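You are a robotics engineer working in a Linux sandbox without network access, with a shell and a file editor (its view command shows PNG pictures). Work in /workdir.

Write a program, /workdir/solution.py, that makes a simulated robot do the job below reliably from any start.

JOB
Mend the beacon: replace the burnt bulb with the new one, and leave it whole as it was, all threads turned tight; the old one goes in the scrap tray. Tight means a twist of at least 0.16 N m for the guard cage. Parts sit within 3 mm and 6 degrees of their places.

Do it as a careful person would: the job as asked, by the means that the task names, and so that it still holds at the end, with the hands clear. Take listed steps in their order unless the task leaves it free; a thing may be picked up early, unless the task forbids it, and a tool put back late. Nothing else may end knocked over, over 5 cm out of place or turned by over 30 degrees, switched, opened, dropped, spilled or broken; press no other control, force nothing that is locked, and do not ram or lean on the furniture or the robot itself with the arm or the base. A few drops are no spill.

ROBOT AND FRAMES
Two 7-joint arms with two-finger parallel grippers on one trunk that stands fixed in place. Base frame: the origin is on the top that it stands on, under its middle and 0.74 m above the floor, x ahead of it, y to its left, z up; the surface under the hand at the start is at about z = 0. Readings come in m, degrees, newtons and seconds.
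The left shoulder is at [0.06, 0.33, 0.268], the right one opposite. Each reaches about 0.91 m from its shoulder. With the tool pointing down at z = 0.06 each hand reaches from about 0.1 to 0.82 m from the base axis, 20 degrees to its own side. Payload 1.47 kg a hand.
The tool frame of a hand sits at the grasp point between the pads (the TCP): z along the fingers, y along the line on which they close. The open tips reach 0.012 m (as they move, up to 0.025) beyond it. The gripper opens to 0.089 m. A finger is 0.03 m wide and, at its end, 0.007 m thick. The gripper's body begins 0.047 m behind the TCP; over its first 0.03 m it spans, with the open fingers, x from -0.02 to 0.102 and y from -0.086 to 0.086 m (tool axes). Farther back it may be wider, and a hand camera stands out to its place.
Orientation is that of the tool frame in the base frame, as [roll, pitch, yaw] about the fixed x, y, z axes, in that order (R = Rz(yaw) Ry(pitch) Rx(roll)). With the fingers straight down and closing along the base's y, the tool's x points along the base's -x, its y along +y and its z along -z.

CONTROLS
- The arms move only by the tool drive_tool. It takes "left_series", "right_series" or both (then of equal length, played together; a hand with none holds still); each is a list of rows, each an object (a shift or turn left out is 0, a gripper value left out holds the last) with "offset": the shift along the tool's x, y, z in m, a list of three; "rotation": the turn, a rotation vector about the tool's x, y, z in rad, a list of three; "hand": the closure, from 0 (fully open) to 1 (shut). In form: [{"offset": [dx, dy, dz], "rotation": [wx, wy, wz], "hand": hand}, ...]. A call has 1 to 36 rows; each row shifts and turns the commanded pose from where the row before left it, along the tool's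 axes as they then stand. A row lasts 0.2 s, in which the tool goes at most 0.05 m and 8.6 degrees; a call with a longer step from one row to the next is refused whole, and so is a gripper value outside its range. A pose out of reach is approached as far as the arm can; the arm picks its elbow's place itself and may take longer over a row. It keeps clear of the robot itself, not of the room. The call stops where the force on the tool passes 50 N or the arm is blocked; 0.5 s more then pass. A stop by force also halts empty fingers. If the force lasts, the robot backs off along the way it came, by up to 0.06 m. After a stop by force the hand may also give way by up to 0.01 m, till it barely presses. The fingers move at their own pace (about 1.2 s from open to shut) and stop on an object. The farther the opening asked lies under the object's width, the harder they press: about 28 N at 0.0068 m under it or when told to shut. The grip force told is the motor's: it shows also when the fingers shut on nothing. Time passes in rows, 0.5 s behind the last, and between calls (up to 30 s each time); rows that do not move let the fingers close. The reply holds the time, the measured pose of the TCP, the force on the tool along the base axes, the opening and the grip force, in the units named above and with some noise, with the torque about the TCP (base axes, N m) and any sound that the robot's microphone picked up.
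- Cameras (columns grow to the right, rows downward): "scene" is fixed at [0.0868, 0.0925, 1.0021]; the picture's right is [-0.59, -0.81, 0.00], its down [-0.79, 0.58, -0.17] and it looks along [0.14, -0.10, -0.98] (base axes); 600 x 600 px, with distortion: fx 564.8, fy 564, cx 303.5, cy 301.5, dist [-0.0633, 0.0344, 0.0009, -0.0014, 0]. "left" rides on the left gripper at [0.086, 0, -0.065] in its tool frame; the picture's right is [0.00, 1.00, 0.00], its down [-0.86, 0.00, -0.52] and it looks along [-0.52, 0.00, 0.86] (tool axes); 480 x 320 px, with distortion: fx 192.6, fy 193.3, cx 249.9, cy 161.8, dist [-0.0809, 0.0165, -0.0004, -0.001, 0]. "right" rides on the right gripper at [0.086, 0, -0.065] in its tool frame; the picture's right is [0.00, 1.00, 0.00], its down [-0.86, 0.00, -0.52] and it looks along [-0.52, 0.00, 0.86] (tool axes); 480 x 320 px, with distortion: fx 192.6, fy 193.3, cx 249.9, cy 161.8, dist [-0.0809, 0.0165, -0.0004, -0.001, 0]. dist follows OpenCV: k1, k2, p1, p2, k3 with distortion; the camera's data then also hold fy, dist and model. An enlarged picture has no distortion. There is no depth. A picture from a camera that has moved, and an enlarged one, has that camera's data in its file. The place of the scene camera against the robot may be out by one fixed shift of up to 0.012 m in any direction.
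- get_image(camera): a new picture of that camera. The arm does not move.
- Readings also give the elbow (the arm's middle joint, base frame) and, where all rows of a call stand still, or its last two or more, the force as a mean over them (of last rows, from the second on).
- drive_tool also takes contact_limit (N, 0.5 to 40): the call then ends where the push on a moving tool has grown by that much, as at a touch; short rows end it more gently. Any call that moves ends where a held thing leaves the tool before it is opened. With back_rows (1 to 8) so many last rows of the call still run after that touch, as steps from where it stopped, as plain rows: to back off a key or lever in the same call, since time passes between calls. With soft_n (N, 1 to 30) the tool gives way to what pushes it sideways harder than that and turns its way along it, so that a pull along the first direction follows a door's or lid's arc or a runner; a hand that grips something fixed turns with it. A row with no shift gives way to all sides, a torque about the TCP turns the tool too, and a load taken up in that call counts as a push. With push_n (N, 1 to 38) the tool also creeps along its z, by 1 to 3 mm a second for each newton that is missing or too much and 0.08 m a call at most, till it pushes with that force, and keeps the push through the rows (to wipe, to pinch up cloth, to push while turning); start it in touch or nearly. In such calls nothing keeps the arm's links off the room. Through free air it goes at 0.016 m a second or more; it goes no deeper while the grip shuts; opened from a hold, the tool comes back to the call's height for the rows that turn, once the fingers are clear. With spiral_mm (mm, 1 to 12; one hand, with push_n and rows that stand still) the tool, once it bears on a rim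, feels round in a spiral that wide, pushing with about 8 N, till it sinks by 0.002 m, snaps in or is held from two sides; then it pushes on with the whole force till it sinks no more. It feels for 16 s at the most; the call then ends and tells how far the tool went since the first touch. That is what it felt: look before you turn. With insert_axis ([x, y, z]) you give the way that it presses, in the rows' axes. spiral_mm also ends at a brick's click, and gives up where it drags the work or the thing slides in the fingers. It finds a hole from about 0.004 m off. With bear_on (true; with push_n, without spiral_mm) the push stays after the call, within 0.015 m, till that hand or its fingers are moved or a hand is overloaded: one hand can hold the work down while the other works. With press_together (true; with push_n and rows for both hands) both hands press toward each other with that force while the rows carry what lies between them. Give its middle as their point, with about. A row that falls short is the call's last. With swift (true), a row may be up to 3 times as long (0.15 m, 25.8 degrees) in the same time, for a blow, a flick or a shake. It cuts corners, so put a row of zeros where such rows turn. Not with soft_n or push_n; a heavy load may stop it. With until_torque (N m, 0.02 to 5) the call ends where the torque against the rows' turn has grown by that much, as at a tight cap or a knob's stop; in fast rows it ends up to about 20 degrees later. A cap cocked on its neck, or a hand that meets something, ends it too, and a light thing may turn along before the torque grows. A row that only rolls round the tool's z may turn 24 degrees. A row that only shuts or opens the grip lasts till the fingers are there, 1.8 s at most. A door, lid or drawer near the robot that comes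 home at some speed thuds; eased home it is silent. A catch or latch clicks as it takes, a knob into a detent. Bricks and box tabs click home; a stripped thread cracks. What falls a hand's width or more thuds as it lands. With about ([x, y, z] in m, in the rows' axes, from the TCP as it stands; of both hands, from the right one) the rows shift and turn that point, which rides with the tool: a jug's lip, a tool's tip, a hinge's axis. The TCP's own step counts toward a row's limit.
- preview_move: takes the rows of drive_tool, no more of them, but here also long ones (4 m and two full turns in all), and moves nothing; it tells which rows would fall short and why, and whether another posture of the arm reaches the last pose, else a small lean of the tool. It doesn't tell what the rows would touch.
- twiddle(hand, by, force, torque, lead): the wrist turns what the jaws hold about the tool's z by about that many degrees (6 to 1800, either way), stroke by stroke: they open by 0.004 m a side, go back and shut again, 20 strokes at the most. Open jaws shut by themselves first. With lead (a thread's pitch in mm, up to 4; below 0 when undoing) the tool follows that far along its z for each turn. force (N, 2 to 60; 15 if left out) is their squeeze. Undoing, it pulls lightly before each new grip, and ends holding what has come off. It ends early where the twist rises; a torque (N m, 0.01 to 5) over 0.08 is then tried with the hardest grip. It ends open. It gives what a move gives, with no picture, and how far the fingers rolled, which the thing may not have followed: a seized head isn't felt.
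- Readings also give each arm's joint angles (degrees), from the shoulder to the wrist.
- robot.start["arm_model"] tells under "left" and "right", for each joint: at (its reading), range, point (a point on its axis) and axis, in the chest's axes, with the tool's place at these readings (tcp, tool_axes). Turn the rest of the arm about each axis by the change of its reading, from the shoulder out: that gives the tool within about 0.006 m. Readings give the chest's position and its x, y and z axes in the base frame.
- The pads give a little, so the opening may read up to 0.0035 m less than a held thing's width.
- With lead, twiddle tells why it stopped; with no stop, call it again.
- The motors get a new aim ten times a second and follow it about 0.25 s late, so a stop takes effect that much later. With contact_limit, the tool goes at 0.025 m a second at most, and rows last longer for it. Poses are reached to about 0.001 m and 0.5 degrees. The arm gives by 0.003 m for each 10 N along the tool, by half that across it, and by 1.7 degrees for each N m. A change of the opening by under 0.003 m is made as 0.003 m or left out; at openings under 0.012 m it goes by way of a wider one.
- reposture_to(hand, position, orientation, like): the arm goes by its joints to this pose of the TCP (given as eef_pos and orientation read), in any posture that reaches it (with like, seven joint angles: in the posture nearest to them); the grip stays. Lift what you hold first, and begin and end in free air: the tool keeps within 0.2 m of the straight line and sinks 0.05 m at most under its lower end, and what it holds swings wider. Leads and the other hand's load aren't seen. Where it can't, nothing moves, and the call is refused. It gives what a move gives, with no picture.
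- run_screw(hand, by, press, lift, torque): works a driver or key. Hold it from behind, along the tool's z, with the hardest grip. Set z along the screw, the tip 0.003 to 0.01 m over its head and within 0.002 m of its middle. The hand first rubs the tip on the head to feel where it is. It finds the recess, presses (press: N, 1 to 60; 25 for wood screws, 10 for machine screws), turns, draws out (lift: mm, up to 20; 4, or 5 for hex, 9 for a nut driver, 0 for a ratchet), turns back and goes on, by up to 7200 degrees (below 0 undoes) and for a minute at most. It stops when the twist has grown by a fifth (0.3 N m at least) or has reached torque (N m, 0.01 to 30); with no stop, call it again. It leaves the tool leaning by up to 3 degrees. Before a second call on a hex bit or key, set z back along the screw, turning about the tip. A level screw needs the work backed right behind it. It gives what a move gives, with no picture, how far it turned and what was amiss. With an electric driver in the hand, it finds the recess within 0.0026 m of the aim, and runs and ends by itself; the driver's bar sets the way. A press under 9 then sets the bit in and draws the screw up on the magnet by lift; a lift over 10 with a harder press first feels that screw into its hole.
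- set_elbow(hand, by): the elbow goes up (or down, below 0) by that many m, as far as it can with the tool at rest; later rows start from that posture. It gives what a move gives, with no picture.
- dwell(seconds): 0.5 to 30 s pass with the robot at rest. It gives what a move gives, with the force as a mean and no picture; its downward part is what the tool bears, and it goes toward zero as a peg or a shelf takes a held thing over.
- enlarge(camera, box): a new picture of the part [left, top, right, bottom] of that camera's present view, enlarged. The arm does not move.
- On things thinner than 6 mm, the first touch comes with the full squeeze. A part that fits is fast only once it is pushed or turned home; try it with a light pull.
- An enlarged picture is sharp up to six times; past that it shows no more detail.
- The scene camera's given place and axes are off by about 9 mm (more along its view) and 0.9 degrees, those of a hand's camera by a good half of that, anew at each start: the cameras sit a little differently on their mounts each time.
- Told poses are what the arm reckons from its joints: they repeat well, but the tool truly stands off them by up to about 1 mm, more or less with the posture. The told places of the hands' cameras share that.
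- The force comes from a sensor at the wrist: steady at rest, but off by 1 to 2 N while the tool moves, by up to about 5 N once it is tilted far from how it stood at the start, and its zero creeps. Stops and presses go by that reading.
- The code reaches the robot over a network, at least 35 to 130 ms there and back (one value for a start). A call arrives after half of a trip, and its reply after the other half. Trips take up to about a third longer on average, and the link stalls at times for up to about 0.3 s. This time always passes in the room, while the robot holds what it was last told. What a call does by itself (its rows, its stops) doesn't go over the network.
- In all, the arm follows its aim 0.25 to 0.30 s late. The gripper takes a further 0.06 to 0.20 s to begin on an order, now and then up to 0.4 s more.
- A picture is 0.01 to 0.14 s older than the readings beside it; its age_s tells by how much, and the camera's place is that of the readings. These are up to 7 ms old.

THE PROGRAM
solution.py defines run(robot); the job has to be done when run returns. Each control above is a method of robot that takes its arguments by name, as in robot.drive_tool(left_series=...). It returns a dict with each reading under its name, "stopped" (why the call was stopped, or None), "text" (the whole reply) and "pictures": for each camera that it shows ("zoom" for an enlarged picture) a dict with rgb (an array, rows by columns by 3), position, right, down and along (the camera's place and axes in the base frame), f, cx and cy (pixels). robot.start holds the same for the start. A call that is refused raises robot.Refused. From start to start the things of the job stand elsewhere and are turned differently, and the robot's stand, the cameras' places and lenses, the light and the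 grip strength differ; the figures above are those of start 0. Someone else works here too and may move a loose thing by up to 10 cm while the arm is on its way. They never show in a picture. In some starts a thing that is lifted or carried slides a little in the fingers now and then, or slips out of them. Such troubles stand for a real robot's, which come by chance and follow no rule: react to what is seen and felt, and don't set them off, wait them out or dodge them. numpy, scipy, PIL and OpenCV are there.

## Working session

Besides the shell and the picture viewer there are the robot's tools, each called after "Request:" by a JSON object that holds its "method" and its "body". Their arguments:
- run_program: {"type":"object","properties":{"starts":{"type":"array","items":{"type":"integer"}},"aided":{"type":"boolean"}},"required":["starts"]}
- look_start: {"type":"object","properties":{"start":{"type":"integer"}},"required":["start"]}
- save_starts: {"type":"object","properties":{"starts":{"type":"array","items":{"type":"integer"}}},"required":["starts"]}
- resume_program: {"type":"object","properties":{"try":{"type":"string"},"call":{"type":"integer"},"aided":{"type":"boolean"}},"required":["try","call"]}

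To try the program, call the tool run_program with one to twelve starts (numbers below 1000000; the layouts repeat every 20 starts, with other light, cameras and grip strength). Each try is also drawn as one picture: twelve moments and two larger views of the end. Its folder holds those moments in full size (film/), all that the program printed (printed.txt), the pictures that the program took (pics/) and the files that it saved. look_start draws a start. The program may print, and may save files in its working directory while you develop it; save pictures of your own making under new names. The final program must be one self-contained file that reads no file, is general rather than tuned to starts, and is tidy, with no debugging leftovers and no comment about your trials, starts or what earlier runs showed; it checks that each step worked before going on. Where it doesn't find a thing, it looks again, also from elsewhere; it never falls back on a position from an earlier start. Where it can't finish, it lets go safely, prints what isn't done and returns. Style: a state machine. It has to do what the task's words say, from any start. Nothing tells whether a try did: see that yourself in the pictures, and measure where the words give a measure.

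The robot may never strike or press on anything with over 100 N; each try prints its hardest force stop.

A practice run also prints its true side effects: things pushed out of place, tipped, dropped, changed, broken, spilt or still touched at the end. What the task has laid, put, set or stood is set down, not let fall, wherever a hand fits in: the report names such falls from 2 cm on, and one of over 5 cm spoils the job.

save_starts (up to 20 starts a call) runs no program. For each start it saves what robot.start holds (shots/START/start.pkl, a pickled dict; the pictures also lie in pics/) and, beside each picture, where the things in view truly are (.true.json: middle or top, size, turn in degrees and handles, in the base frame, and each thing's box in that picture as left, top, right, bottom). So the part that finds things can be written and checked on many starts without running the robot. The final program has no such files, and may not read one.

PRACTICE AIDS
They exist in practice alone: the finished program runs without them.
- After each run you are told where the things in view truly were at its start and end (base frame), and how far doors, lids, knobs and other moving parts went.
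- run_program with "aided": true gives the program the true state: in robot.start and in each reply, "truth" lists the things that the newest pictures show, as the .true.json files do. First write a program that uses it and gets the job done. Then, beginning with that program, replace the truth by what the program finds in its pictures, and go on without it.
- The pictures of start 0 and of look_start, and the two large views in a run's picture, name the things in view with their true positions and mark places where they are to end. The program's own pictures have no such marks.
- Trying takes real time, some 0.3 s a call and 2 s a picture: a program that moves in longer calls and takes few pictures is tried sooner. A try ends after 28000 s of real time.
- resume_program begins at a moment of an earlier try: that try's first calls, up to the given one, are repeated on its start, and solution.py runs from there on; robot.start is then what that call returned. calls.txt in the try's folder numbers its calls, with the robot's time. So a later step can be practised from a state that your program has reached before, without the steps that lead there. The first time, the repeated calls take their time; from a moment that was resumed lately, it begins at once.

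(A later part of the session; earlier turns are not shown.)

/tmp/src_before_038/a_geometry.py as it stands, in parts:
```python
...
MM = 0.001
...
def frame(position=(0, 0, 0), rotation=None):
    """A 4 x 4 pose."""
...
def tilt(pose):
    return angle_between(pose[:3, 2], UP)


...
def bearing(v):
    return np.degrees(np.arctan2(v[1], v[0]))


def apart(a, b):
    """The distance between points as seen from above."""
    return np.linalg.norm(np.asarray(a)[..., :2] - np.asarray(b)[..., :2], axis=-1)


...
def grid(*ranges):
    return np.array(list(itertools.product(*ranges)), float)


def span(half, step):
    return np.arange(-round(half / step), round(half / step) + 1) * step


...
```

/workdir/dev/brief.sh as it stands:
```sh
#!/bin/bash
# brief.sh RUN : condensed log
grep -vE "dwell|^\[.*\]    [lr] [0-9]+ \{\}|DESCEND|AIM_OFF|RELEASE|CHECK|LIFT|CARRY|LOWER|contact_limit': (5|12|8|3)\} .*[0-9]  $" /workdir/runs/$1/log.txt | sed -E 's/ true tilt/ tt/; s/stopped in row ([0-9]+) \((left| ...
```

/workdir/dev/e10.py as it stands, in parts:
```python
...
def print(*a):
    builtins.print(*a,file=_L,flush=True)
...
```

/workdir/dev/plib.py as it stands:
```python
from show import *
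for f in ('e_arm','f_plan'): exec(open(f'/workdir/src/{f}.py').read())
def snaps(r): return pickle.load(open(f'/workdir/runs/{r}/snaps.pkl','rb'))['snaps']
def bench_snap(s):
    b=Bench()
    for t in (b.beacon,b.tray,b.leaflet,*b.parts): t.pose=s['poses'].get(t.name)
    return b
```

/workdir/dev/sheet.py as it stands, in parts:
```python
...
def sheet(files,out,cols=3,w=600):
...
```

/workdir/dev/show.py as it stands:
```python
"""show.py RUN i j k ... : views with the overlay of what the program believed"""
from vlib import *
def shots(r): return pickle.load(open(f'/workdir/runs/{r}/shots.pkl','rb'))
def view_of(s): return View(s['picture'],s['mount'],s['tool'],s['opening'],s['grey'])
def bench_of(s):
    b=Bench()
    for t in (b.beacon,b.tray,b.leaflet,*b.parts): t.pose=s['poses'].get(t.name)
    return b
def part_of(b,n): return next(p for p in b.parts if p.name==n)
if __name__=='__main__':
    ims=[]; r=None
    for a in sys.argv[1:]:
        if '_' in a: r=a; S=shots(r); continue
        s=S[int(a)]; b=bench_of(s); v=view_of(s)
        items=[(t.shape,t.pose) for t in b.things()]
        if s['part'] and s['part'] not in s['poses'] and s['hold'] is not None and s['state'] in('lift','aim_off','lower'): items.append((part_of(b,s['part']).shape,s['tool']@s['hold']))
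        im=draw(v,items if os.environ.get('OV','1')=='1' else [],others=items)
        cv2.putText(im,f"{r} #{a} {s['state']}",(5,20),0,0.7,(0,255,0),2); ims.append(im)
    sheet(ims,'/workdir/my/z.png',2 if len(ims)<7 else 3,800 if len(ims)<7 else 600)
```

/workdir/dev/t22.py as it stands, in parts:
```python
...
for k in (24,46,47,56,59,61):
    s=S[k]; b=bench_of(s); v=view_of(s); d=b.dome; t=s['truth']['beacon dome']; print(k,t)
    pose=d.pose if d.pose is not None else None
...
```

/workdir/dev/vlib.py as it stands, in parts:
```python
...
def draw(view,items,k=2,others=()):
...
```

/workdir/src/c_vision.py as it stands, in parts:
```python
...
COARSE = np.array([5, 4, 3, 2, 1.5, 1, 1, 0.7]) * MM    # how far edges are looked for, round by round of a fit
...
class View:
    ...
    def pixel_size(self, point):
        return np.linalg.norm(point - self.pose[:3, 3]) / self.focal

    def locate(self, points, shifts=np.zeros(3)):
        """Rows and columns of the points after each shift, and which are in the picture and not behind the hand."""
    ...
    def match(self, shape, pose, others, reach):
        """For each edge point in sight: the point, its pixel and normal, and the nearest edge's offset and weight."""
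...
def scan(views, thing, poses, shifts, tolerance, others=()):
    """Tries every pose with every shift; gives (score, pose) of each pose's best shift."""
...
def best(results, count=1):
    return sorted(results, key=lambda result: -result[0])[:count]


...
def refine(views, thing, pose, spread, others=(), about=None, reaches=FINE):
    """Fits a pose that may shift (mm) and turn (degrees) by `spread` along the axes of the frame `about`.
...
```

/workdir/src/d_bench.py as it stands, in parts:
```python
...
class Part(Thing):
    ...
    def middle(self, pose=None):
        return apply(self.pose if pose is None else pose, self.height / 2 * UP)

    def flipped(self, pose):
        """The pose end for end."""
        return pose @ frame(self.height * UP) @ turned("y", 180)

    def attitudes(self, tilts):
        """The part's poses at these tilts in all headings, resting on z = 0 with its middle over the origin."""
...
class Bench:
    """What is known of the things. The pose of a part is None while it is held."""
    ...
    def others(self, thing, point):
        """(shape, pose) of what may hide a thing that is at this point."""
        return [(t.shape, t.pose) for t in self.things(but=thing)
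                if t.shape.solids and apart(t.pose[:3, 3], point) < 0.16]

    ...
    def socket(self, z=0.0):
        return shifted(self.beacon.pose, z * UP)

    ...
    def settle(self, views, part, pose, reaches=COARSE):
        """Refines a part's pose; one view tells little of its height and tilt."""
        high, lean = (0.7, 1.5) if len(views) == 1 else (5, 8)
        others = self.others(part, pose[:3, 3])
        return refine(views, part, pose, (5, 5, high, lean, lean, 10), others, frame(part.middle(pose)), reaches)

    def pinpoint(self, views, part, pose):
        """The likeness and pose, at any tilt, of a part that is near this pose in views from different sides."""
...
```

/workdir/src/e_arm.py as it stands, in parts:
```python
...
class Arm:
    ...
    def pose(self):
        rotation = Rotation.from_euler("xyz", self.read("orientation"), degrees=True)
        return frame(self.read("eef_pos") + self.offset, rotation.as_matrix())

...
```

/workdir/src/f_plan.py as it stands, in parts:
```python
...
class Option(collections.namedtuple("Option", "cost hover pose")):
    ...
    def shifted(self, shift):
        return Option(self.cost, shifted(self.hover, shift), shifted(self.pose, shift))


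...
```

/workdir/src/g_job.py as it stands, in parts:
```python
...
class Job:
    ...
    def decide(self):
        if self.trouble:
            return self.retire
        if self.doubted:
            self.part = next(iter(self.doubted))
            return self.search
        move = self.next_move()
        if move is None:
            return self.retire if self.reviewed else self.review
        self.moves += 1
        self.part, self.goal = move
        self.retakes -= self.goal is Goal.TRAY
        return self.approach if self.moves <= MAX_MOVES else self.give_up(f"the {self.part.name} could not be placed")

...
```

View /workdir/my/z.png

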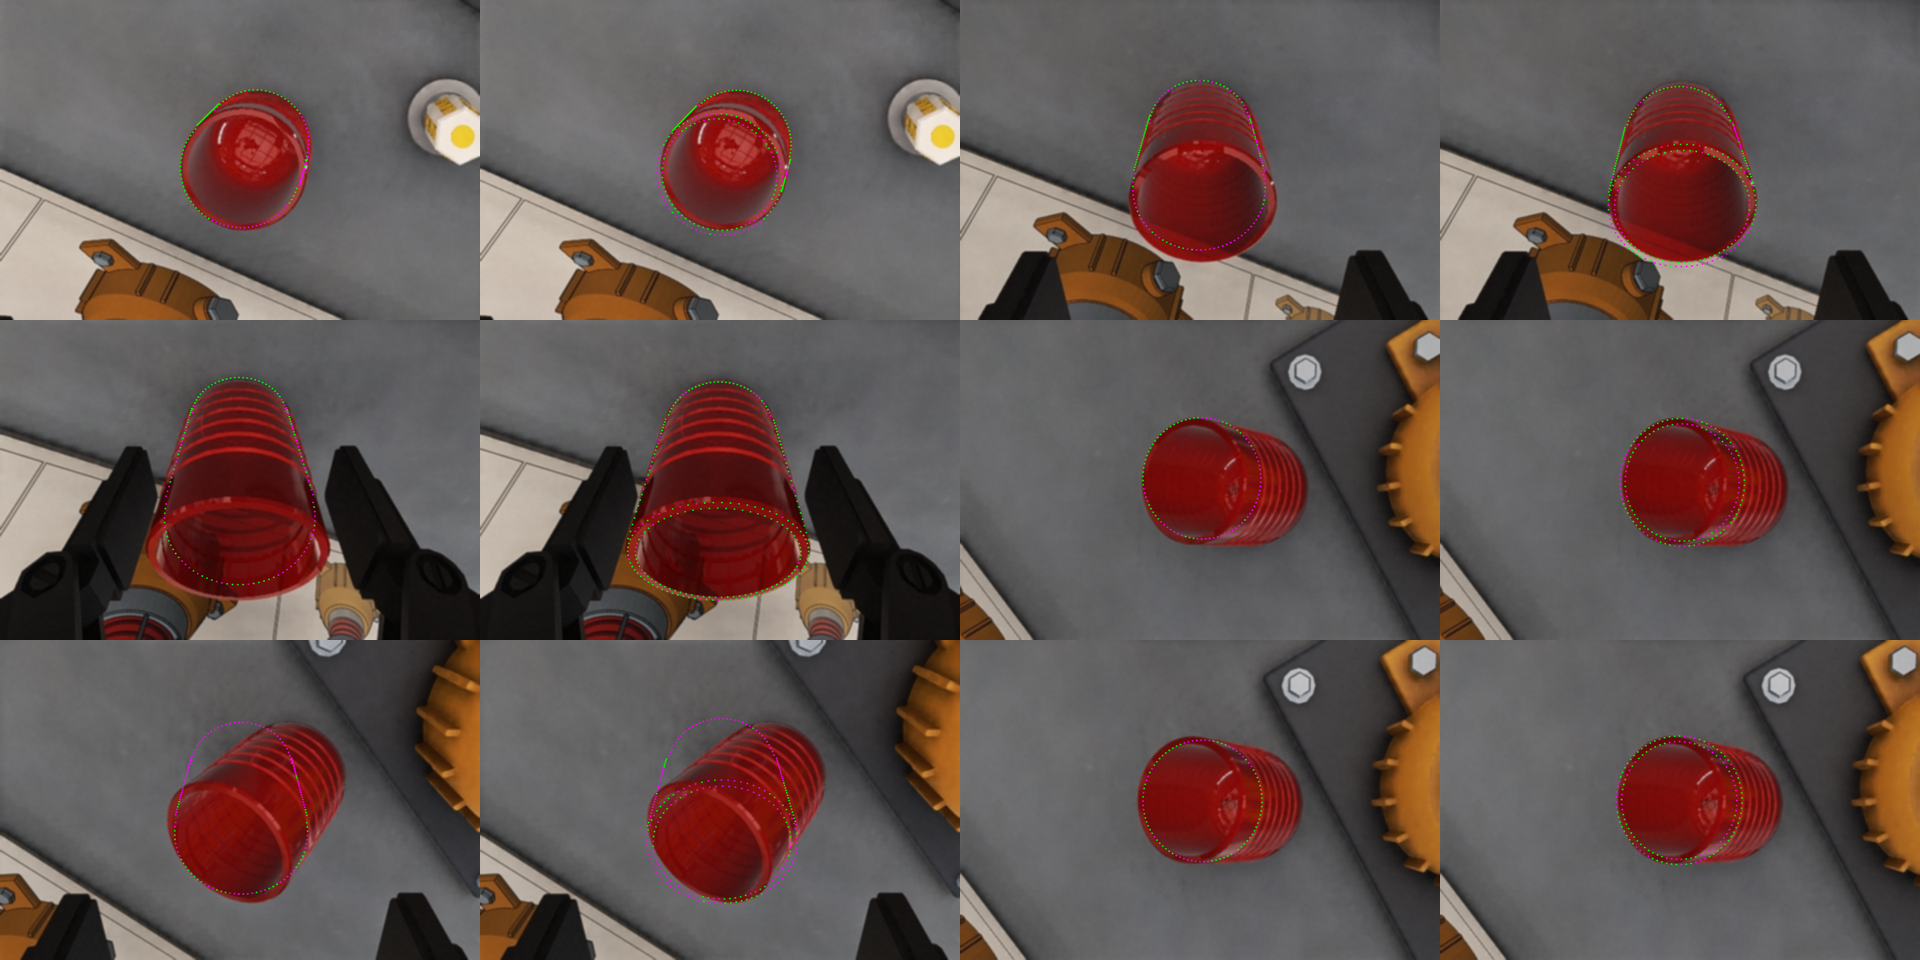

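```bash
cd /workdir/dev; ls ../runs | tail -60 | tr '\n' ' '; nproc; cat > t23.py <<'EOF'
from plib import *
from multiprocessing import Pool
def counts(v,d,p,others):
    reach=max(v.slack,0.5*MM/v.pixel_size(p[:3,3])); *_,o,w=v.match(d.shape,p,others,reach)
    return int(np.sum((w>0)&(abs(o)<reach))),len(o)
def job(r):
    out=[]; last=None
    try: S=shots(r)
    except Exception: return out
    for k,s in enumerate(S):
        if s['part']!='dome' or s['state'] not in('search','approach','check','descend'): continue
        t=s['truth'].get('beacon dome')
        if not t: continue
        v=view_of(s); b=bench_of(s); d=b.dome; c=np.array(t['centre'])
        if apart(c,b.socket()[:3,3])<0.04 or v.pixel_size(c)>0.0005 or not v.locate(c)[2]: continue
        key=(tuple(c.round(2)),s['state'],tuple(s['tool'][:3,3].round(2)))
        if key==last: continue
        last=key
        d.pose=None; others=b.others(d,c)
        poses=[shifted(p,c-d.middle(p)) for p in d.attitudes([t['tilt'] if 3<t['tilt']<177 else round(t['tilt']/180)*180])]
        rough=best(scan([v],d,poses,np.zeros((1,3)),0.003,others),3)
        q,p=best([refine([v],d,p,(1,1,0.7,4,4,4) if len(poses)>1 else (1,1,.7,.5,.5,1),others,frame(c),COARSE[2:]) for _,p in rough])[0]
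        f=d.flipped(p); sh=grid(span(0.016,0.002),span(0.016,0.002),[0])
        qf,pf=best([b.settle([v],d,x) for x in (f,scan([v],d,[f],sh,0.003,others)[0][1])])[0]
        facing=(v.pose[:3,3]-p[:3,3])@p[:3,2]<0
        out.append((r,k,s['state'],t['tilt'],bool(facing),round(q,2),counts(v,d,p,others),round(qf,2),counts(v,d,pf,others)))
    return out
if __name__=='__main__':
    runs=[r for r in sorted(os.listdir('/workdir/runs')) if r[:3] in('035','036','037','038')]
    with Pool(6) as P: res=sum(P.map(job,runs,1),[])
    pickle.dump(res,open('/tmp/flipres.pkl','wb'))
    for x in res:
        if x[3]>5 or x[7]>x[5]-0.2: print(*x)
    print(len(res))
EOF
OMP_NUM_THREADS=1 timeout 550 python3 t23.py
```

```text
023_start14 023_start17 023_start18 023_start19 024_start22 024_start23 025_start22 026_start40 026_start41 026_start42 026_start43 026_start44 026_start45 026_start46 026_start47 026_start48 026_start49 026_start50 026_start51 027_start52 027_start53 027_start54 027_start55 027_start56 027_start57 027_start58 027_start59 028_start54 029_start58 030_start58 031_start58 032_start56 033_start58 034_start58 035_start58 036_start58 037_start100 037_start101 037_start102 037_start103 037_start104 037_start105 037_start106 037_start107 037_start108 037_start109 037_start110 037_start111 038_start100 038_start102 038_start103 038_start104 038_start105 038_start106 038_start112 038_start113 038_start114 038_start115 038_start116 038_start117 2
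036_start58 16 search 90 False 0.53 (82, 154) 0.3 (46, 155)
036_start58 17 search 90 False 0.65 (93, 142) 0.38 (96, 252)
036_start58 19 approach 90 False 0.8 (116, 145) 0.67 (164, 244)
036_start58 20 descend 90 False 0.78 (115, 148) 0.64 (152, 216)
037_start103 23 search 134 True 0.6 (150, 252) 0.43 (63, 145)
037_start103 25 search 134 True 0.62 (152, 246) 0.57 (82, 144)
037_start103 29 search 134 True 0.64 (156, 242) 0.62 (90, 145)
037_start103 35 search 134 True 0.61 (149, 246) 0.57 (83, 146)
037_start103 58 approach 134 True 0.68 (171, 250) 0.46 (65, 142)
037_start103 60 search 134 True 0.69 (172, 250) 0.72 (105, 146)
037_start103 61 search 134 True 0.74 (184, 250) 0.53 (77, 144)
037_start103 63 approach 134 True 0.69 (172, 250) 0.47 (67, 143)
037_start103 64 approach 134 False 0.74 (106, 143) 0.38 (95, 250)
037_start103 66 search 134 True 0.76 (191, 250) 0.73 (106, 145)
037_start103 69 approach 134 True 0.71 (177, 250) 0.48 (68, 142)
037_start103 71 search 134 True 0.7 (174, 250) 0.73 (106, 145)
037_start103 74 approach 134 True 0.69 (172, 250) 0.46 (66, 142)
037_start103 76 search 134 True 0.78 (194, 250) 0.71 (104, 146)
037_start103 79 approach 134 True 0.7 (175, 250) 0.43 (61, 142)
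037_start103 81 search 134 True 0.63 (158, 250) 0.73 (106, 146)
037_start103 84 approach 134 True 0.7 (174, 250) 0.47 (67, 142)
037_start103 86 search 134 True 0.74 (185, 250) 0.71 (103, 146)
037_start103 89 approach 134 True 0.7 (176, 250) 0.42 (60, 142)
037_start103 91 search 134 True 0.72 (180, 250) 0.76 (110, 145)
037_start103 94 approach 134 True 0.74 (184, 250) 0.46 (65, 142)
037_start103 96 search 134 True 0.72 (180, 250) 0.74 (108, 145)
037_start103 99 approach 134 True 0.71 (177, 250) 0.44 (62, 142)
037_start103 101 search 134 True 0.72 (179, 250) 0.73 (106, 145)
037_start103 104 approach 134 True 0.54 (134, 246) 0.6 (87, 144)
037_start103 105 approach 134 True 0.66 (166, 250) 0.46 (66, 142)
037_start103 107 search 134 True 0.7 (176, 250) 0.71 (104, 146)
037_start103 110 approach 134 True 0.68 (171, 250) 0.49 (69, 142)
037_start103 112 search 134 True 0.74 (184, 250) 0.74 (108, 146)
037_start103 115 approach 134 True 0.66 (166, 250) 0.55 (78, 142)
037_start103 117 search 134 True 0.74 (185, 250) 0.74 (108, 145)
037_start103 120 approach 134 True 0.68 (169, 250) 0.44 (63, 142)
037_start103 122 search 134 True 0.72 (181, 250) 0.71 (103, 146)
037_start103 125 approach 134 True 0.72 (179, 250) 0.42 (59, 142)
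037_start103 127 search 134 True 0.72 (180, 250) 0.71 (104, 146)
037_start103 130 approach 134 True 0.69 (172, 250) 0.48 (68, 142)
037_start103 132 search 134 True 0.71 (178, 250) 0.71 (104, 146)
037_start103 135 approach 134 True 0.68 (171, 250) 0.44 (63, 142)
037_start103 137 search 134 True 0.75 (188, 250) 0.76 (110, 145)
037_start103 140 approach 134 True 0.69 (173, 250) 0.46 (66, 142)
037_start103 142 search 134 True 0.74 (185, 250) 0.7 (102, 146)
037_start103 145 approach 134 True 0.7 (176, 250) 0.46 (66, 142)
037_start103 147 search 134 True 0.74 (186, 250) 0.74 (108, 145)
037_start103 150 approach 134 True 0.73 (182, 250) 0.46 (66, 142)
037_start103 152 search 134 True 0.73 (183, 250) 0.76 (110, 145)
037_start103 155 approach 134 True 0.72 (180, 250) 0.45 (64, 142)
037_start103 157 search 134 True 0.72 (179, 250) 0.76 (110, 145)
037_start103 160 approach 134 True 0.72 (180, 250) 0.51 (72, 142)
037_start103 162 search 134 True 0.74 (185, 250) 0.71 (103, 145)
037_start103 165 approach 134 True 0.7 (176, 250) 0.44 (62, 142)
037_start103 167 search 134 True 0.72 (180, 250) 0.68 (99, 145)
037_start103 170 approach 134 True 0.72 (181, 250) 0.48 (68, 142)
037_start103 172 search 134 True 0.74 (185, 250) 0.75 (110, 146)
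037_start103 175 approach 134 True 0.66 (164, 250) 0.48 (68, 142)
037_start103 177 search 134 True 0.71 (177, 250) 0.71 (103, 146)
037_start103 180 approach 134 True 0.66 (166, 250) 0.46 (65, 142)
037_start103 182 search 134 True 0.72 (181, 250) 0.74 (108, 145)
037_start103 185 approach 134 True 0.7 (174, 250) 0.46 (66, 142)
037_start103 187 search 134 True 0.76 (189, 250) 0.71 (104, 146)
037_start104 18 search 151 True 0.7 (171, 246) 0.62 (91, 146)
037_start104 19 search 151 True 0.79 (195, 248) 0.54 (79, 145)
037_start104 40 approach 151 True 0.78 (191, 244) 0.52 (76, 146)
037_start104 41 descend 151 True 0.86 (212, 246) 0.48 (69, 144)
037_start104 48 search 90 False 0.53 (76, 143) 0.35 (87, 250)
037_start104 52 search 90 True 0.7 (176, 250) 0.39 (56, 142)
037_start104 53 search 90 True 0.68 (171, 250) 0.38 (54, 142)
037_start104 57 search 90 False 0.46 (66, 142) 0.34 (85, 250)
037_start104 59 approach 90 False 0.85 (124, 146) 0.7 (172, 246)
037_start104 60 descend 90 False 0.78 (115, 148) 0.7 (161, 230)
037_start105 61 search 90 False 0.5 (71, 143) 0.37 (92, 252)
037_start105 68 search 90 False 0.69 (174, 252) 0.39 (56, 143)
037_start105 73 search 90 True 0.69 (173, 252) 0.3 (43, 142)
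037_start105 77 search 90 True 0.63 (159, 252) 0.33 (47, 143)
037_start105 78 search 90 True 0.55 (137, 250) 0.36 (52, 143)
037_start105 81 search 89 True 0.71 (178, 252) 0.34 (48, 142)
037_start105 85 search 89 True 0.7 (176, 252) 0.28 (40, 143)
037_start105 88 search 89 True 0.54 (136, 250) 0.27 (38, 143)
037_start105 90 search 89 True 0.54 (134, 250) 0.2 (29, 143)
037_start106 68 search 90 True 0.72 (182, 252) 0.26 (37, 144)
037_start106 69 search 90 True 0.7 (176, 250) 0.48 (69, 143)
037_start106 70 search 90 False 0.66 (95, 143) 0.32 (80, 252)
037_start106 72 search 90 True 0.72 (163, 227) 0.38 (37, 97)
037_start106 78 search 90 True 0.71 (156, 219) 0.4 (37, 93)
037_start106 87 search 90 False 0.74 (105, 141) 0.36 (51, 141)
037_start106 90 search 90 False 0.53 (87, 164) 0.22 (32, 143)
037_start106 104 search 90 False 0.55 (84, 154) 0.37 (58, 155)
037_start106 116 search 90 False 0.62 (89, 144) 0.38 (95, 252)
037_start108 21 search 90 False 0.63 (96, 153) 0.34 (48, 143)
037_start108 76 approach 90 False 0.74 (94, 127) 0.55 (129, 235)
037_start108 78 search 90 False 0.5 (73, 145) 0.26 (40, 154)
037_start108 82 approach 90 False 0.83 (120, 145) 0.73 (179, 246)
037_start108 83 descend 90 False 0.72 (107, 148) 0.73 (163, 222)
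038_start103 24 search 180 True 0.73 (177, 244) 0.65 (95, 146)
038_start103 46 approach 180 True 0.8 (196, 244) 0.53 (77, 145)
038_start103 47 descend 180 True 0.81 (198, 244) 0.49 (70, 143)
038_start103 56 search 151 True 0.76 (191, 250) 0.7 (101, 144)
038_start103 59 approach 151 True 0.83 (207, 248) 0.49 (71, 145)
038_start103 61 search 151 True 0.77 (191, 248) 0.69 (102, 147)
038_start103 62 approach 151 True 0.83 (206, 248) 0.56 (81, 145)
038_start103 64 search 151 True 0.78 (193, 248) 0.67 (98, 147)
038_start103 65 approach 151 True 0.88 (216, 246) 0.6 (86, 144)
038_start103 67 search 151 True 0.77 (192, 248) 0.67 (98, 147)
038_start103 68 approach 151 True 0.84 (209, 248) 0.52 (76, 145)
038_start103 70 search 151 True 0.79 (196, 248) 0.69 (100, 145)
038_start103 71 approach 151 True 0.83 (207, 248) 0.5 (72, 144)
038_start103 73 search 151 True 0.76 (191, 250) 0.67 (97, 145)
038_start103 74 approach 151 True 0.83 (205, 248) 0.51 (73, 144)
038_start103 76 search 151 True 0.8 (198, 248) 0.69 (100, 145)
038_start103 77 search 151 True 0.8 (198, 246) 0.55 (80, 145)
038_start103 79 approach 151 True 0.79 (192, 244) 0.59 (86, 145)
038_start103 85 approach 151 True 0.77 (190, 246) 0.57 (82, 145)
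038_start103 86 descend 151 True 0.77 (189, 246) 0.4 (58, 144)
038_start103 106 check 180 True 0.65 (150, 232) 0.58 (84, 146)
038_start104 23 search 90 False 0.6 (86, 144) 0.48 (122, 252)
038_start104 69 approach 90 False 0.67 (95, 142) 0.4 (100, 250)
038_start104 70 descend 90 False 0.61 (85, 139) 0.49 (68, 138)
038_start104 78 search 90 True 0.53 (134, 252) 0.24 (35, 144)
038_start104 84 search 90 False 0.57 (82, 144) 0.34 (85, 250)
038_start104 86 approach 90 False 0.65 (93, 143) 0.5 (123, 248)
038_start104 87 descend 90 False 0.79 (115, 145) 0.5 (122, 242)
038_start104 90 check 90 False 0.73 (105, 143) 0.43 (106, 248)
038_start104 91 approach 90 False 0.81 (118, 145) 0.72 (178, 246)
038_start104 92 descend 90 False 0.71 (68, 96) 0.65 (141, 218)
038_start105 60 approach 90 False 0.82 (120, 146) 0.65 (159, 246)
038_start105 61 descend 90 False 0.84 (126, 150) 0.66 (142, 214)
038_start113 83 search 90 True 0.52 (132, 252) 0.32 (46, 144)
038_start113 89 search 90 False 0.39 (56, 142) 0.3 (74, 250)
038_start113 91 approach 90 False 0.72 (103, 144) 0.42 (104, 250)
038_start113 92 descend 90 False 0.85 (121, 143) 0.67 (164, 246)
038_start113 95 check 90 False 0.67 (96, 144) 0.42 (105, 248)
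038_start113 96 approach 90 False 0.81 (118, 146) 0.71 (174, 246)
038_start113 97 descend 90 False 0.69 (65, 94) 0.0 (79, 158)
038_start114 45 search 180 True 0.77 (190, 246) 0.63 (92, 146)
038_start114 47 approach 180 True 0.81 (197, 244) 0.49 (71, 146)
038_start114 48 descend 180 True 0.85 (208, 244) 0.49 (70, 143)
038_start114 57 search 180 True 0.64 (142, 222) 0.66 (65, 99)
038_start114 60 approach 180 True 0.63 (153, 244) 0.59 (85, 145)
038_start114 61 approach 180 True 0.59 (143, 244) 0.6 (87, 145)
038_start114 62 descend 180 True 0.83 (202, 244) 0.5 (72, 143)
038_start114 71 check 151 True 0.82 (200, 244) 0.59 (85, 145)
038_start114 73 search 151 True 0.76 (191, 250) 0.69 (100, 144)
038_start114 74 approach 151 True 0.72 (179, 248) 0.53 (76, 144)
038_start114 76 search 151 True 0.78 (195, 250) 0.64 (93, 145)
038_start114 77 approach 151 True 0.73 (181, 248) 0.47 (68, 144)
038_start114 79 search 151 True 0.78 (196, 250) 0.7 (101, 144)
038_start114 80 approach 151 True 0.7 (173, 248) 0.56 (80, 144)
038_start114 82 search 151 True 0.8 (200, 250) 0.69 (100, 144)
038_start114 83 approach 151 True 0.77 (190, 248) 0.46 (66, 144)
038_start114 85 search 151 True 0.77 (192, 248) 0.71 (102, 144)
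038_start114 86 approach 151 True 0.76 (188, 248) 0.51 (74, 144)
038_start114 88 search 151 True 0.78 (195, 250) 0.67 (97, 145)
038_start114 89 approach 151 True 0.75 (185, 248) 0.48 (69, 144)
038_start114 91 search 151 True 0.78 (194, 250) 0.67 (97, 144)
038_start114 92 approach 151 True 0.71 (176, 248) 0.46 (66, 144)
038_start114 94 search 151 True 0.79 (196, 249) 0.69 (100, 144)
038_start114 95 approach 151 True 0.68 (169, 248) 0.49 (71, 144)
038_start114 97 search 151 True 0.78 (196, 250) 0.7 (101, 144)
038_start114 98 approach 151 True 0.69 (171, 248) 0.51 (73, 144)
038_start114 100 search 151 True 0.78 (195, 250) 0.54 (78, 144)
038_start114 101 approach 151 True 0.7 (173, 248) 0.47 (68, 144)
038_start114 103 search 151 True 0.79 (196, 248) 0.67 (97, 144)
038_start114 104 approach 151 True 0.68 (169, 248) 0.51 (74, 144)
038_start114 106 search 151 True 0.8 (198, 248) 0.68 (98, 144)
038_start114 107 approach 151 True 0.71 (176, 248) 0.48 (69, 144)
038_start114 109 search 151 True 0.78 (196, 250) 0.71 (102, 144)
038_start114 110 approach 151 True 0.74 (184, 248) 0.54 (78, 144)
038_start114 112 search 151 True 0.79 (197, 248) 0.69 (100, 145)
038_start114 113 approach 151 True 0.66 (164, 248) 0.48 (69, 144)
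038_start114 115 search 151 True 0.79 (198, 250) 0.69 (99, 144)
038_start114 116 approach 151 True 0.7 (173, 248) 0.51 (74, 144)
038_start114 118 search 151 True 0.78 (194, 248) 0.7 (102, 145)
038_start114 119 approach 151 True 0.74 (184, 248) 0.52 (75, 144)
038_start114 121 search 151 True 0.78 (193, 248) 0.54 (78, 144)
038_start116 23 search 90 False 0.42 (60, 144) 0.31 (78, 252)
038_start116 28 search 90 False 0.46 (66, 143) 0.32 (80, 252)
038_start116 29 search 90 True 0.58 (146, 250) 0.31 (44, 142)
038_start116 46 approach 90 False 0.42 (59, 142) 0.26 (65, 250)
038_start116 48 search 90 False 0.51 (84, 164) 0.28 (40, 143)
038_start116 55 search 90 False 0.43 (60, 141) 0.23 (33, 141)
038_start116 56 search 90 True 0.59 (147, 250) 0.32 (46, 142)
038_start116 57 approach 90 False 0.46 (66, 144) 0.32 (81, 250)
038_start116 58 approach 90 False 0.42 (60, 142) 0.28 (71, 250)
038_start116 60 search 90 False 0.49 (81, 164) 0.22 (31, 143)
038_start116 67 search 90 True 0.55 (139, 252) 0.24 (35, 143)
038_start116 69 approach 90 False 0.48 (68, 142) 0.29 (72, 250)
038_start116 70 approach 90 False 0.56 (79, 142) 0.32 (80, 250)
038_start116 71 approach 90 False 0.7 (101, 144) 0.42 (103, 248)
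038_start116 72 descend 90 False 0.85 (124, 146) 0.62 (151, 244)
038_start116 75 check 90 False 0.6 (86, 143) 0.35 (86, 248)
038_start116 96 approach 90 False 0.89 (129, 145) 0.62 (153, 246)
038_start116 97 descend 90 False 0.84 (125, 149) 0.68 (155, 228)
038_start117 30 search 90 False 0.51 (74, 145) 0.3 (75, 252)
038_start117 36 search 90 False 0.48 (68, 143) 0.28 (70, 250)
038_start117 37 search 90 True 0.64 (160, 250) 0.26 (37, 143)
038_start117 57 approach 90 False 0.85 (122, 144) 0.63 (155, 246)
038_start117 58 descend 90 False 0.84 (80, 95) 0.68 (150, 220)
273
```

```bash
cd /workdir/dev; cat > t24.py <<'EOF'
from plib import *
S=shots('038_start103'); s=S[78]; b=bench_of(s); d=b.dome; d.pose=None
views=[view_of(S[77]),view_of(S[78])]
pose=shifted(np.eye(4),(0.4079,-0.1079,0))
_s=Bench.settle
def settle(self,views,part,pose,reaches=COARSE):
    r=_s(self,views,part,pose,reaches); print('  start',(part.middle(pose)*1000).round(),round(tilt(pose)),round(bearing(pose[:3,2])),'->',round(r[0],2),(part.middle(r[1])*1000).round(),round(tilt(r[1])),round(bearing(r[1][:3,2]))); return r
Bench.settle=settle
q,p=b.pinpoint(views,d,pose); print(q,d.middle(p),tilt(p))
print(S[78]['truth'].get('beacon dome'))
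sheet([draw(v,[(d.shape,p)],others=[]) for v in views],'/workdir/my/z.png',2,800)
EOF
python3 t24.py; dev/brief.sh 2>/dev/null; ./brief.sh 038_start114 170 | awk '/DROP/{f=1} f' | sed -n 1,110p
```

```text
  start [ 408. -108.   38.] 0 0 -> 0.32 [ 408. -109.   43.] 4 79
  start [ 396. -100.   13.] 180 0 -> 0.23 [ 396. -103.   14.] 179 -52
  start [ 396. -104.   30.] 0 0 -> 0.32 [ 396. -106.   32.] 3 -44
  start [ 396. -100.   33.] 155 135 -> 0.51 [ 397. -101.   38.] 152 139
  start [392. -96.  22.] 155 120 -> 0.46 [393. -97.  23.] 157 123
  start [ 400. -104.   46.] 25 -45 -> 0.63 [ 402. -105.   48.] 28 -38
  start [ 404. -104.   46.] 25 -30 -> 0.57 [ 403. -103.   45.] 26 -36
  start [392. -96.  22.] 155 105 -> 0.37 [392. -96.  19.] 157 109
  start [ 392. -100.   37.] 138 150 -> 0.62 [ 397. -100.   37.] 149 144
  start [ 401. -104.   45.] 31 -36 -> 0.56 [ 402. -104.   46.] 30 -39
0.6816282746160796 [ 0.4  -0.1   0.04] 148.55423698735297
{'name': 'beacon dome', 'centre': [0.398, -0.102, 0.037], 'size': [0.051, 0.051, 0.074], 'yaw': -137.0, 'tilt': 151, 'foot_top_z': [-0.01, 0.085]}
[196  385.7] DROP dome (342.9 404.2 161.4) tilt 40.5 yaw -98 ERR (21.9 -35.8 94.4) tt 0 yaw -86.0
[200  390.2] UPSET dome SOCKET left elbow (-188.9 420.1 404.0) the part has left the fingers
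[200  390.2] RECOVER dome SOCKET left elbow (-188.9 420.1 404.0)
[202  393.7] SEARCH dome SOCKET left elbow (-196.0 422.3 390.0)
[205  398.8]   candidates #44 0.2s dome [0] 0.84 (323.1 505.6 37.9) tilt 2.4 yaw 0 ERR (-1.9 3.6 0.9) tt 180 yaw 97.0 | 0.33 (315.4 520.6 37.6) tilt 0.2 yaw -0 ERR (-9.6 
[206  398.8]   confirm #45 0.1s dome 0.64 (322.5 506.1 37.8) tilt 2.5 yaw 1 ERR (-2.5 4.1 0.8) tt 180 yaw 97.0
[207  398.8]   confirm #46 0.1s dome 0.62 (323.2 504.7 37.6) tilt 0.5 yaw 0 ERR (-1.8 2.7 0.6) tt 180 yaw 97.0
[207  398.8] APPROACH dome SOCKET left elbow (4.1 532.0 479.1)
[210  403.4]   confirm #47 0.1s dome 0.57 (325.0 507.8 37.6) tilt 0.6 yaw 1 ERR (0.0 5.8 0.6) tt 180 yaw 97.0
[214  408.9]   between_jaws #48 0.0s dome 0.58 (326.0 506.9 37.7) tilt 0.9 yaw 1 ERR (1.0 4.9 0.7) tt 180 yaw 97.0
[217  412.5]   in_hand #49 0.5s dome 0.51 hold (0.7 0.1 52.1) swing 0.3 | (325.3 506.8 68.2) tilt 0.1 yaw 1 ERR (1.3 4.8 1.2) tt 179 yaw 97.0
[221  421.5]   in_hand #50 0.8s dome 0.45 hold (0.5 0.1 51.6) swing 0.2 | (291.4 99.6 182.8) tilt 0.5 yaw -90 ERR (5.4 -2.4 0.8) tt 179 yaw 6.0
[221  421.5]   sight_beacon #50 0.1s (289.6 100.1 0.0) tilt 0.0 yaw -90
[223  427.3]    l 29 {'cl': 3} p=(290.5 100.0 168.1) F=[-0.3, -0.3, 1.1] Tz=-0.02 w=0.0508 j7=-123.9 e=0.51 STOP13  
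[224  444.5]    l 3 {'push_n': 4, 'spiral_mm': 4} p=(289.6 100.1 168.5) F=[0.3, -1.2, 3.3] Tz=-0.02 w=0.0508 j7=-125.0 e=0.51  ['the left tool went since the first touch:
[228  449.8]    l 18 {'cl': 3} p=(290.2 99.9 168.2) F=[-0.2, 0.0, 0.8] Tz=-0.03 w=0.0508 j7=-125.2 e=0.51 STOP3 o 
[229  467.1]    l 3 {'push_n': 4, 'spiral_mm': 4} p=(289.3 100.3 168.3) F=[-0.1, -0.1, 3.7] Tz=-0.02 w=0.0508 j7=-125.7 e=0.51  ['the left tool went since the first touch
[233  471.8]    l 18 {'cl': 3} p=(290.5 98.9 168.4) F=[-0.5, 0.0, 1.7] Tz=-0.02 w=0.0508 j7=-126.3 e=0.51 STOP3 o 
[234  489.0]    l 3 {'push_n': 4, 'spiral_mm': 4} p=(289.4 99.8 168.1) F=[-0.1, -1.1, 3.7] Tz=-0.01 w=0.0508 j7=-127.1 e=0.52  ['the left tool went since the first touch:
[236  491.3] BACK_OUT dome SOCKET left elbow (128.0 480.1 516.1)
[240  498.6] DROP dome (214.9 2.0 173.5) tilt 43.4 yaw -102 ERR (-71.1 -100.0 -8.5) tt 179 yaw 6.0
[244  503.7] UPSET dome TABLE left elbow (64.0 161.9 514.1) the part has left the fingers
[244  503.7] RECOVER dome TABLE left elbow (64.0 161.9 514.1)
[246  507.1] SEARCH holding collar TABLE left elbow (75.0 188.0 528.9)
[249  512.4]   candidates #51 0.6s holding collar [0] 0.81 (289.8 100.6 83.6) tilt 0.0 yaw -0 ERR (-1.2 0.6 8.6) tt 0 yaw -94.0 | 0.69 (292.1 97.7 89.8) tilt 19.8 yaw 126
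[250  512.4]   confirm #52 0.2s holding collar 0.70 (289.7 100.6 83.8) tilt 0.1 yaw -0 ERR (-1.3 0.6 8.8) tt 0 yaw -94.0
[251  512.4]   confirm #53 0.1s holding collar 0.48 (289.5 99.9 75.5) tilt 0.0 yaw -90 ERR (-1.5 -0.1 0.5) tt 0 yaw -94.0
[257  521.4]   pinpoint #55 1.1s holding collar 0.73 (290.1 99.9 76.3) tilt 0.8 yaw 0 ERR (-0.9 -0.1 1.3) tt 0 yaw -94.0
[257  521.4] SEARCH dome TABLE left elbow (22.8 410.1 552.0)
[260  528.6]   candidates #56 0.4s dome [0] 0.93 (189.2 12.0 37.5) tilt 1.2 yaw 0 ERR (-0.8 0.0 0.5) tt 180 yaw 4.0 | 0.88 (184.3 9.8 37.4) tilt 2.6 yaw 0 ERR (-5.7 -2.2 
[261  528.6]   confirm #57 0.2s dome 0.72 (189.4 12.6 37.7) tilt 1.3 yaw -1 ERR (-0.6 0.6 0.7) tt 180 yaw 4.0
[262  528.6]   confirm #58 0.2s dome 0.54 (186.4 11.7 37.2) tilt 2.2 yaw 1 ERR (-3.6 -0.3 0.2) tt 180 yaw 4.0
[263  528.6]   confirm #59 0.2s dome 0.30 (265.3 -146.6 37.5) tilt 2.0 yaw -0 ERR (75.3 -158.6 0.5) tt 180 yaw 4.0
[263  528.6] APPROACH dome SOCKET left elbow (99.8 426.1 547.0)
[266  534.0]   confirm #60 0.1s dome 0.55 (197.1 16.6 37.7) tilt 1.0 yaw -1 ERR (7.1 4.6 0.7) tt 180 yaw 4.0
[269  536.2]   confirm #61 0.2s dome 0.56 (195.0 15.8 37.7) tilt 0.4 yaw -1 ERR (5.0 3.8 0.7) tt 180 yaw 4.0
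[273  541.9]   between_jaws #62 0.0s dome 0.58 (194.3 15.4 38.1) tilt 0.3 yaw -1 ERR (4.3 3.4 1.1) tt 180 yaw 4.0
[276  545.4]   in_hand #63 0.3s dome 0.56 hold (3.5 -0.2 48.4) swing 2.6 | (193.5 15.5 71.5) tilt 2.6 yaw -0 ERR (4.5 2.5 4.5) tt 179 yaw 4.0
[279  550.1]   in_hand #64 0.7s dome 0.62 hold (-24.7 0.1 66.6) swing 29.0 | (293.4 108.0 161.9) tilt 31.8 yaw 26 ERR (7.4 13.0 -17.1) tt 177 yaw 32.0
[282  557.1]   in_hand #65 0.3s dome 0.74 hold (-17.4 -0.7 56.4) swing 29.5 | (179.3 -41.2 159.6) tilt 1.3 yaw 29 ERR (1.3 1.8 -10.4) tt 151 yaw 26.0
[295  585.3] BACK_OUT dome TABLE left elbow (163.0 325.0 547.0)
[300  600.1]   in_hand #66 0.1s dome 0.75 hold (-17.5 -1.0 56.4) swing 29.5 | (438.5 -159.8 147.3) tilt 1.8 yaw 88 ERR (-1.5 2.2 -10.7) tt 151 yaw 86.0
[311  625.2] BACK_OUT dome TABLE left elbow (130.1 144.1 489.1)
[319  649.8]   in_hand #67 0.2s dome 0.71 hold (-18.0 -0.9 56.5) swing 29.9 | (380.1 439.2 148.1) tilt 1.7 yaw 118 ERR (-2.9 1.2 -10.9) tt 151 yaw 116.0
[331  676.0] BACK_OUT dome TABLE left elbow (-67.3 509.8 469.0)
[336  689.8]   in_hand #68 0.1s dome 0.75 hold (-17.9 -1.1 56.5) swing 29.9 | (279.3 518.6 148.0) tilt 1.9 yaw 118 ERR (-2.7 1.6 -10.0) tt 151 yaw 116.0
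[349  717.2] BACK_OUT dome TABLE left elbow (-205.9 423.2 365.0)
[353  730.1]   in_hand #69 0.1s dome 0.73 hold (-17.9 -1.4 56.3) swing 29.9 | (379.2 559.8 148.4) tilt 1.8 yaw 117 ERR (-2.8 1.8 -9.6) tt 151 yaw 116.0
[365  756.4] BACK_OUT dome TABLE left elbow (-112.0 538.1 394.0)
[370  772.7]   in_hand #70 0.1s dome 0.69 hold (-18.2 -1.2 56.1) swing 30.0 | (399.9 380.0 147.9) tilt 2.0 yaw 58 ERR (-0.1 4.0 -4.1) tt 153 yaw 54.0
[375  789.3]    l 24 {'cl': 3} p=(398.6 391.4 53.0) F=[-0.3, 0.0, 1.2] Tz=0.0 w=0.05 j7=-77.3 e=0.37 STOP22  
[378  792.9]   confirm #71 0.2s dome 0.36 (397.9 389.7 38.1) tilt 0.0 yaw 58 ERR (-1.1 11.7 1.1) tt 151 yaw 53.0
[378  792.9] SEARCH dome TABLE left elbow (-23.1 593.0 381.0)
[382  796.7]   confirm #73 0.1s dome 0.72 (397.8 390.9 37.6) tilt 0.0 yaw 58 ERR (-1.2 12.9 0.6) tt 151 yaw 53.0
[382  796.7] APPROACH dome SOCKET left elbow (69.2 562.8 452.9)
[386  801.4]   confirm #74 0.1s dome 0.46 (398.1 381.6 37.3) tilt 0.6 yaw 58 ERR (-0.9 3.6 0.3) tt 151 yaw 53.0
[386  801.4] SEARCH dome SOCKET left elbow (16.1 548.1 466.3)
[390  805.1]   confirm #76 0.1s dome 0.72 (397.7 390.9 37.7) tilt 0.0 yaw 58 ERR (-1.3 12.9 0.7) tt 151 yaw 53.0
[390  805.1] APPROACH dome SOCKET left elbow (64.0 565.0 451.1)
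[393  808.9]   confirm #77 0.2s dome 0.43 (397.9 382.9 37.7) tilt 1.3 yaw 58 ERR (-1.1 4.9 0.7) tt 151 yaw 53.0
[393  808.9] SEARCH dome SOCKET left elbow (15.0 547.9 465.9)
[397  812.6]   confirm #79 0.1s dome 0.73 (397.8 390.8 37.7) tilt 0.0 yaw 58 ERR (-1.2 12.8 0.7) tt 151 yaw 53.0
[397  812.6] APPROACH dome SOCKET left elbow (67.0 562.1 455.0)
[400  816.5]   confirm #80 0.1s dome 0.47 (398.2 381.8 37.4) tilt 0.6 yaw 58 ERR (-0.8 3.8 0.4) tt 151 yaw 53.0
[400  816.5] SEARCH dome SOCKET left elbow (15.0 545.1 469.1)
[405  821.4]   confirm #82 0.1s dome 0.71 (398.1 390.9 37.7) tilt 0.0 yaw 58 ERR (-0.9 12.9 0.7) tt 151 yaw 53.0
[405  821.4] APPROACH dome SOCKET left elbow (65.0 562.0 454.1)
[408  825.3]   confirm #83 0.2s dome 0.47 (398.0 381.8 37.4) tilt 0.5 yaw 58 ERR (-1.0 3.8 0.4) tt 151 yaw 53.0
[408  825.3] SEARCH dome SOCKET left elbow (15.0 545.0 469.0)
[412  829.2]   confirm #85 0.1s dome 0.72 (398.1 390.8 37.7) tilt 0.0 yaw 58 ERR (-0.9 12.8 0.7) tt 151 yaw 53.0
[412  829.2] APPROACH dome SOCKET left elbow (65.9 561.9 454.9)
[415  833.0]   confirm #86 0.1s dome 0.48 (397.9 382.1 37.4) tilt 0.4 yaw 58 ERR (-1.1 4.1 0.4) tt 151 yaw 53.0
[415  833.0] SEARCH dome SOCKET left elbow (14.9 542.9 470.0)
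[419  836.8]   confirm #88 0.2s dome 0.72 (397.8 390.8 37.6) tilt 0.0 yaw 58 ERR (-1.2 12.8 0.6) tt 151 yaw 53.0
[419  836.8] APPROACH dome SOCKET left elbow (65.1 559.0 458.0)
[422  840.8]   confirm #89 0.2s dome 0.42 (398.0 381.9 37.4) tilt 0.6 yaw 58 ERR (-1.0 3.9 0.4) tt 151 yaw 53.0
[422  840.8] SEARCH dome SOCKET left elbow (14.1 540.9 473.1)
[426  844.6]   confirm #91 0.1s dome 0.73 (398.1 390.7 37.7) tilt 0.0 yaw 58 ERR (-0.9 12.7 0.7) tt 151 yaw 53.0
[426  844.6] APPROACH dome SOCKET left elbow (67.1 560.8 456.0)
[429  848.5]   confirm #92 0.2s dome 0.38 (398.0 388.6 37.5) tilt 0.4 yaw 58 ERR (-1.0 10.6 0.5) tt 151 yaw 53.0
[429  848.5] SEARCH dome SOCKET left elbow (14.0 540.9 472.1)
[433  852.3]   confirm #94 0.1s dome 0.72 (397.9 390.6 37.7) tilt 0.0 yaw 58 ERR (-1.1 12.6 0.7) tt 151 yaw 53.0
[433  852.3] APPROACH dome SOCKET left elbow (64.9 559.9 457.0)
[436  856.1]   confirm #95 0.1s dome 0.50 (398.2 382.0 37.3) tilt 0.9 yaw 58 ERR (-0.8 4.0 0.3) tt 151 yaw 53.0
[436  856.1] SEARCH dome SOCKET left elbow (14.9 537.9 476.0)
[440  859.8]   confirm #97 0.1s dome 0.73 (397.9 391.0 37.7) tilt 0.0 yaw 58 ERR (-1.1 13.0 0.7) tt 151 yaw 53.0
[440  859.8] APPROACH dome SOCKET left elbow (65.0 558.1 459.9)
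[443  863.7]   confirm #98 0.2s dome 0.41 (397.4 388.7 37.5) tilt 0.4 yaw 58 ERR (-1.6 10.7 0.5) tt 151 yaw 53.0
[443  863.7] SEARCH dome SOCKET left elbow (13.0 539.9 472.9)
[447  867.4]   confirm #100 0.1s dome 0.71 (398.0 390.9 37.7) tilt 0.0 yaw 58 ERR (-1.0 12.9 0.7) tt 151 yaw 53.0
[447  867.4] APPROACH dome SOCKET left elbow (64.0 558.0 460.1)
[450  871.2]   confirm #101 0.1s dome 0.48 (398.3 381.9 37.3) tilt 0.8 yaw 58 ERR (-0.7 3.9 0.3) tt 151 yaw 53.0
[450  871.2] SEARCH dome SOCKET left elbow (15.0 535.9 477.9)
[454  874.8]   confirm #103 0.1s dome 0.72 (397.8 390.6 37.7) tilt 0.0 yaw 58 ERR (-1.2 12.6 0.7) tt 151 yaw 53.0
[454  874.8] APPROACH dome SOCKET left elbow (63.0 557.0 460.0)
[457  878.7]   confirm #104 0.2s dome 0.37 (397.7 388.9 37.5) tilt 0.4 yaw 58 ERR (-1.3 10.9 0.5) tt 151 yaw 53.0
[457  878.7] SEARCH dome SOCKET left elbow (14.1 535.8 478.0)
[461  882.5]   confirm #106 0.2s dome 0.70 (398.2 390.7 37.7) tilt 0.0 yaw 58 ERR (-0.8 12.7 0.7) tt 151 yaw 53.0
[461  882.5] APPROACH dome SOCKET left elbow (65.0 557.0 461.0)
[464  886.6]   confirm #107 0.2s dome 0.50 (398.1 382.2 37.2) tilt 0.8 yaw 58 ERR (-0.9 4.2 0.2) tt 151 yaw 53.0
[464  886.6] SEARCH dome SOCKET left elbow (13.0 534.0 480.0)
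[468  890.4]   confirm #109 0.1s dome 0.73 (397.8 391.1 37.7) tilt 0.0 yaw 58 ERR (-1.2 13.1 0.7) tt 151 yaw 53.0
[468  890.4] APPROACH dome SOCKET left elbow (63.9 556.2 462.1)
[471  894.3]   confirm #110 0.2s dome 0.36 (397.7 388.7 37.5) tilt 0.0 yaw 58 ERR (-1.3 10.7 0.5) tt 151 yaw 53.0
[471  894.3] SEARCH dome SOCKET left elbow (14.1 531.9 482.2)
[475  898.1]   confirm #112 0.1s dome 0.71 (397.9 390.9 37.7) tilt 0.0 yaw 58 ERR (-1.1 12.9 0.7) tt 151 yaw 53.0
[475  898.1] APPROACH dome SOCKET left elbow (63.0 556.1 462.0)
[478  901.9]   confirm #113 0.1s dome 0.40 (397.4 375.6 37.5) tilt 1.1 yaw 58 ERR (-1.6 -2.4 0.5) tt 151 yaw 53.0
[478  901.9] SEARCH dome SOCKET left elbow (13.9 531.0 483.0)
[482  905.6]   confirm #115 0.1s dome 0.72 (397.9 390.6 37.7) tilt 0.0 yaw 58 ERR (-1.1 12.6 0.7) tt 151 yaw 53.0
```

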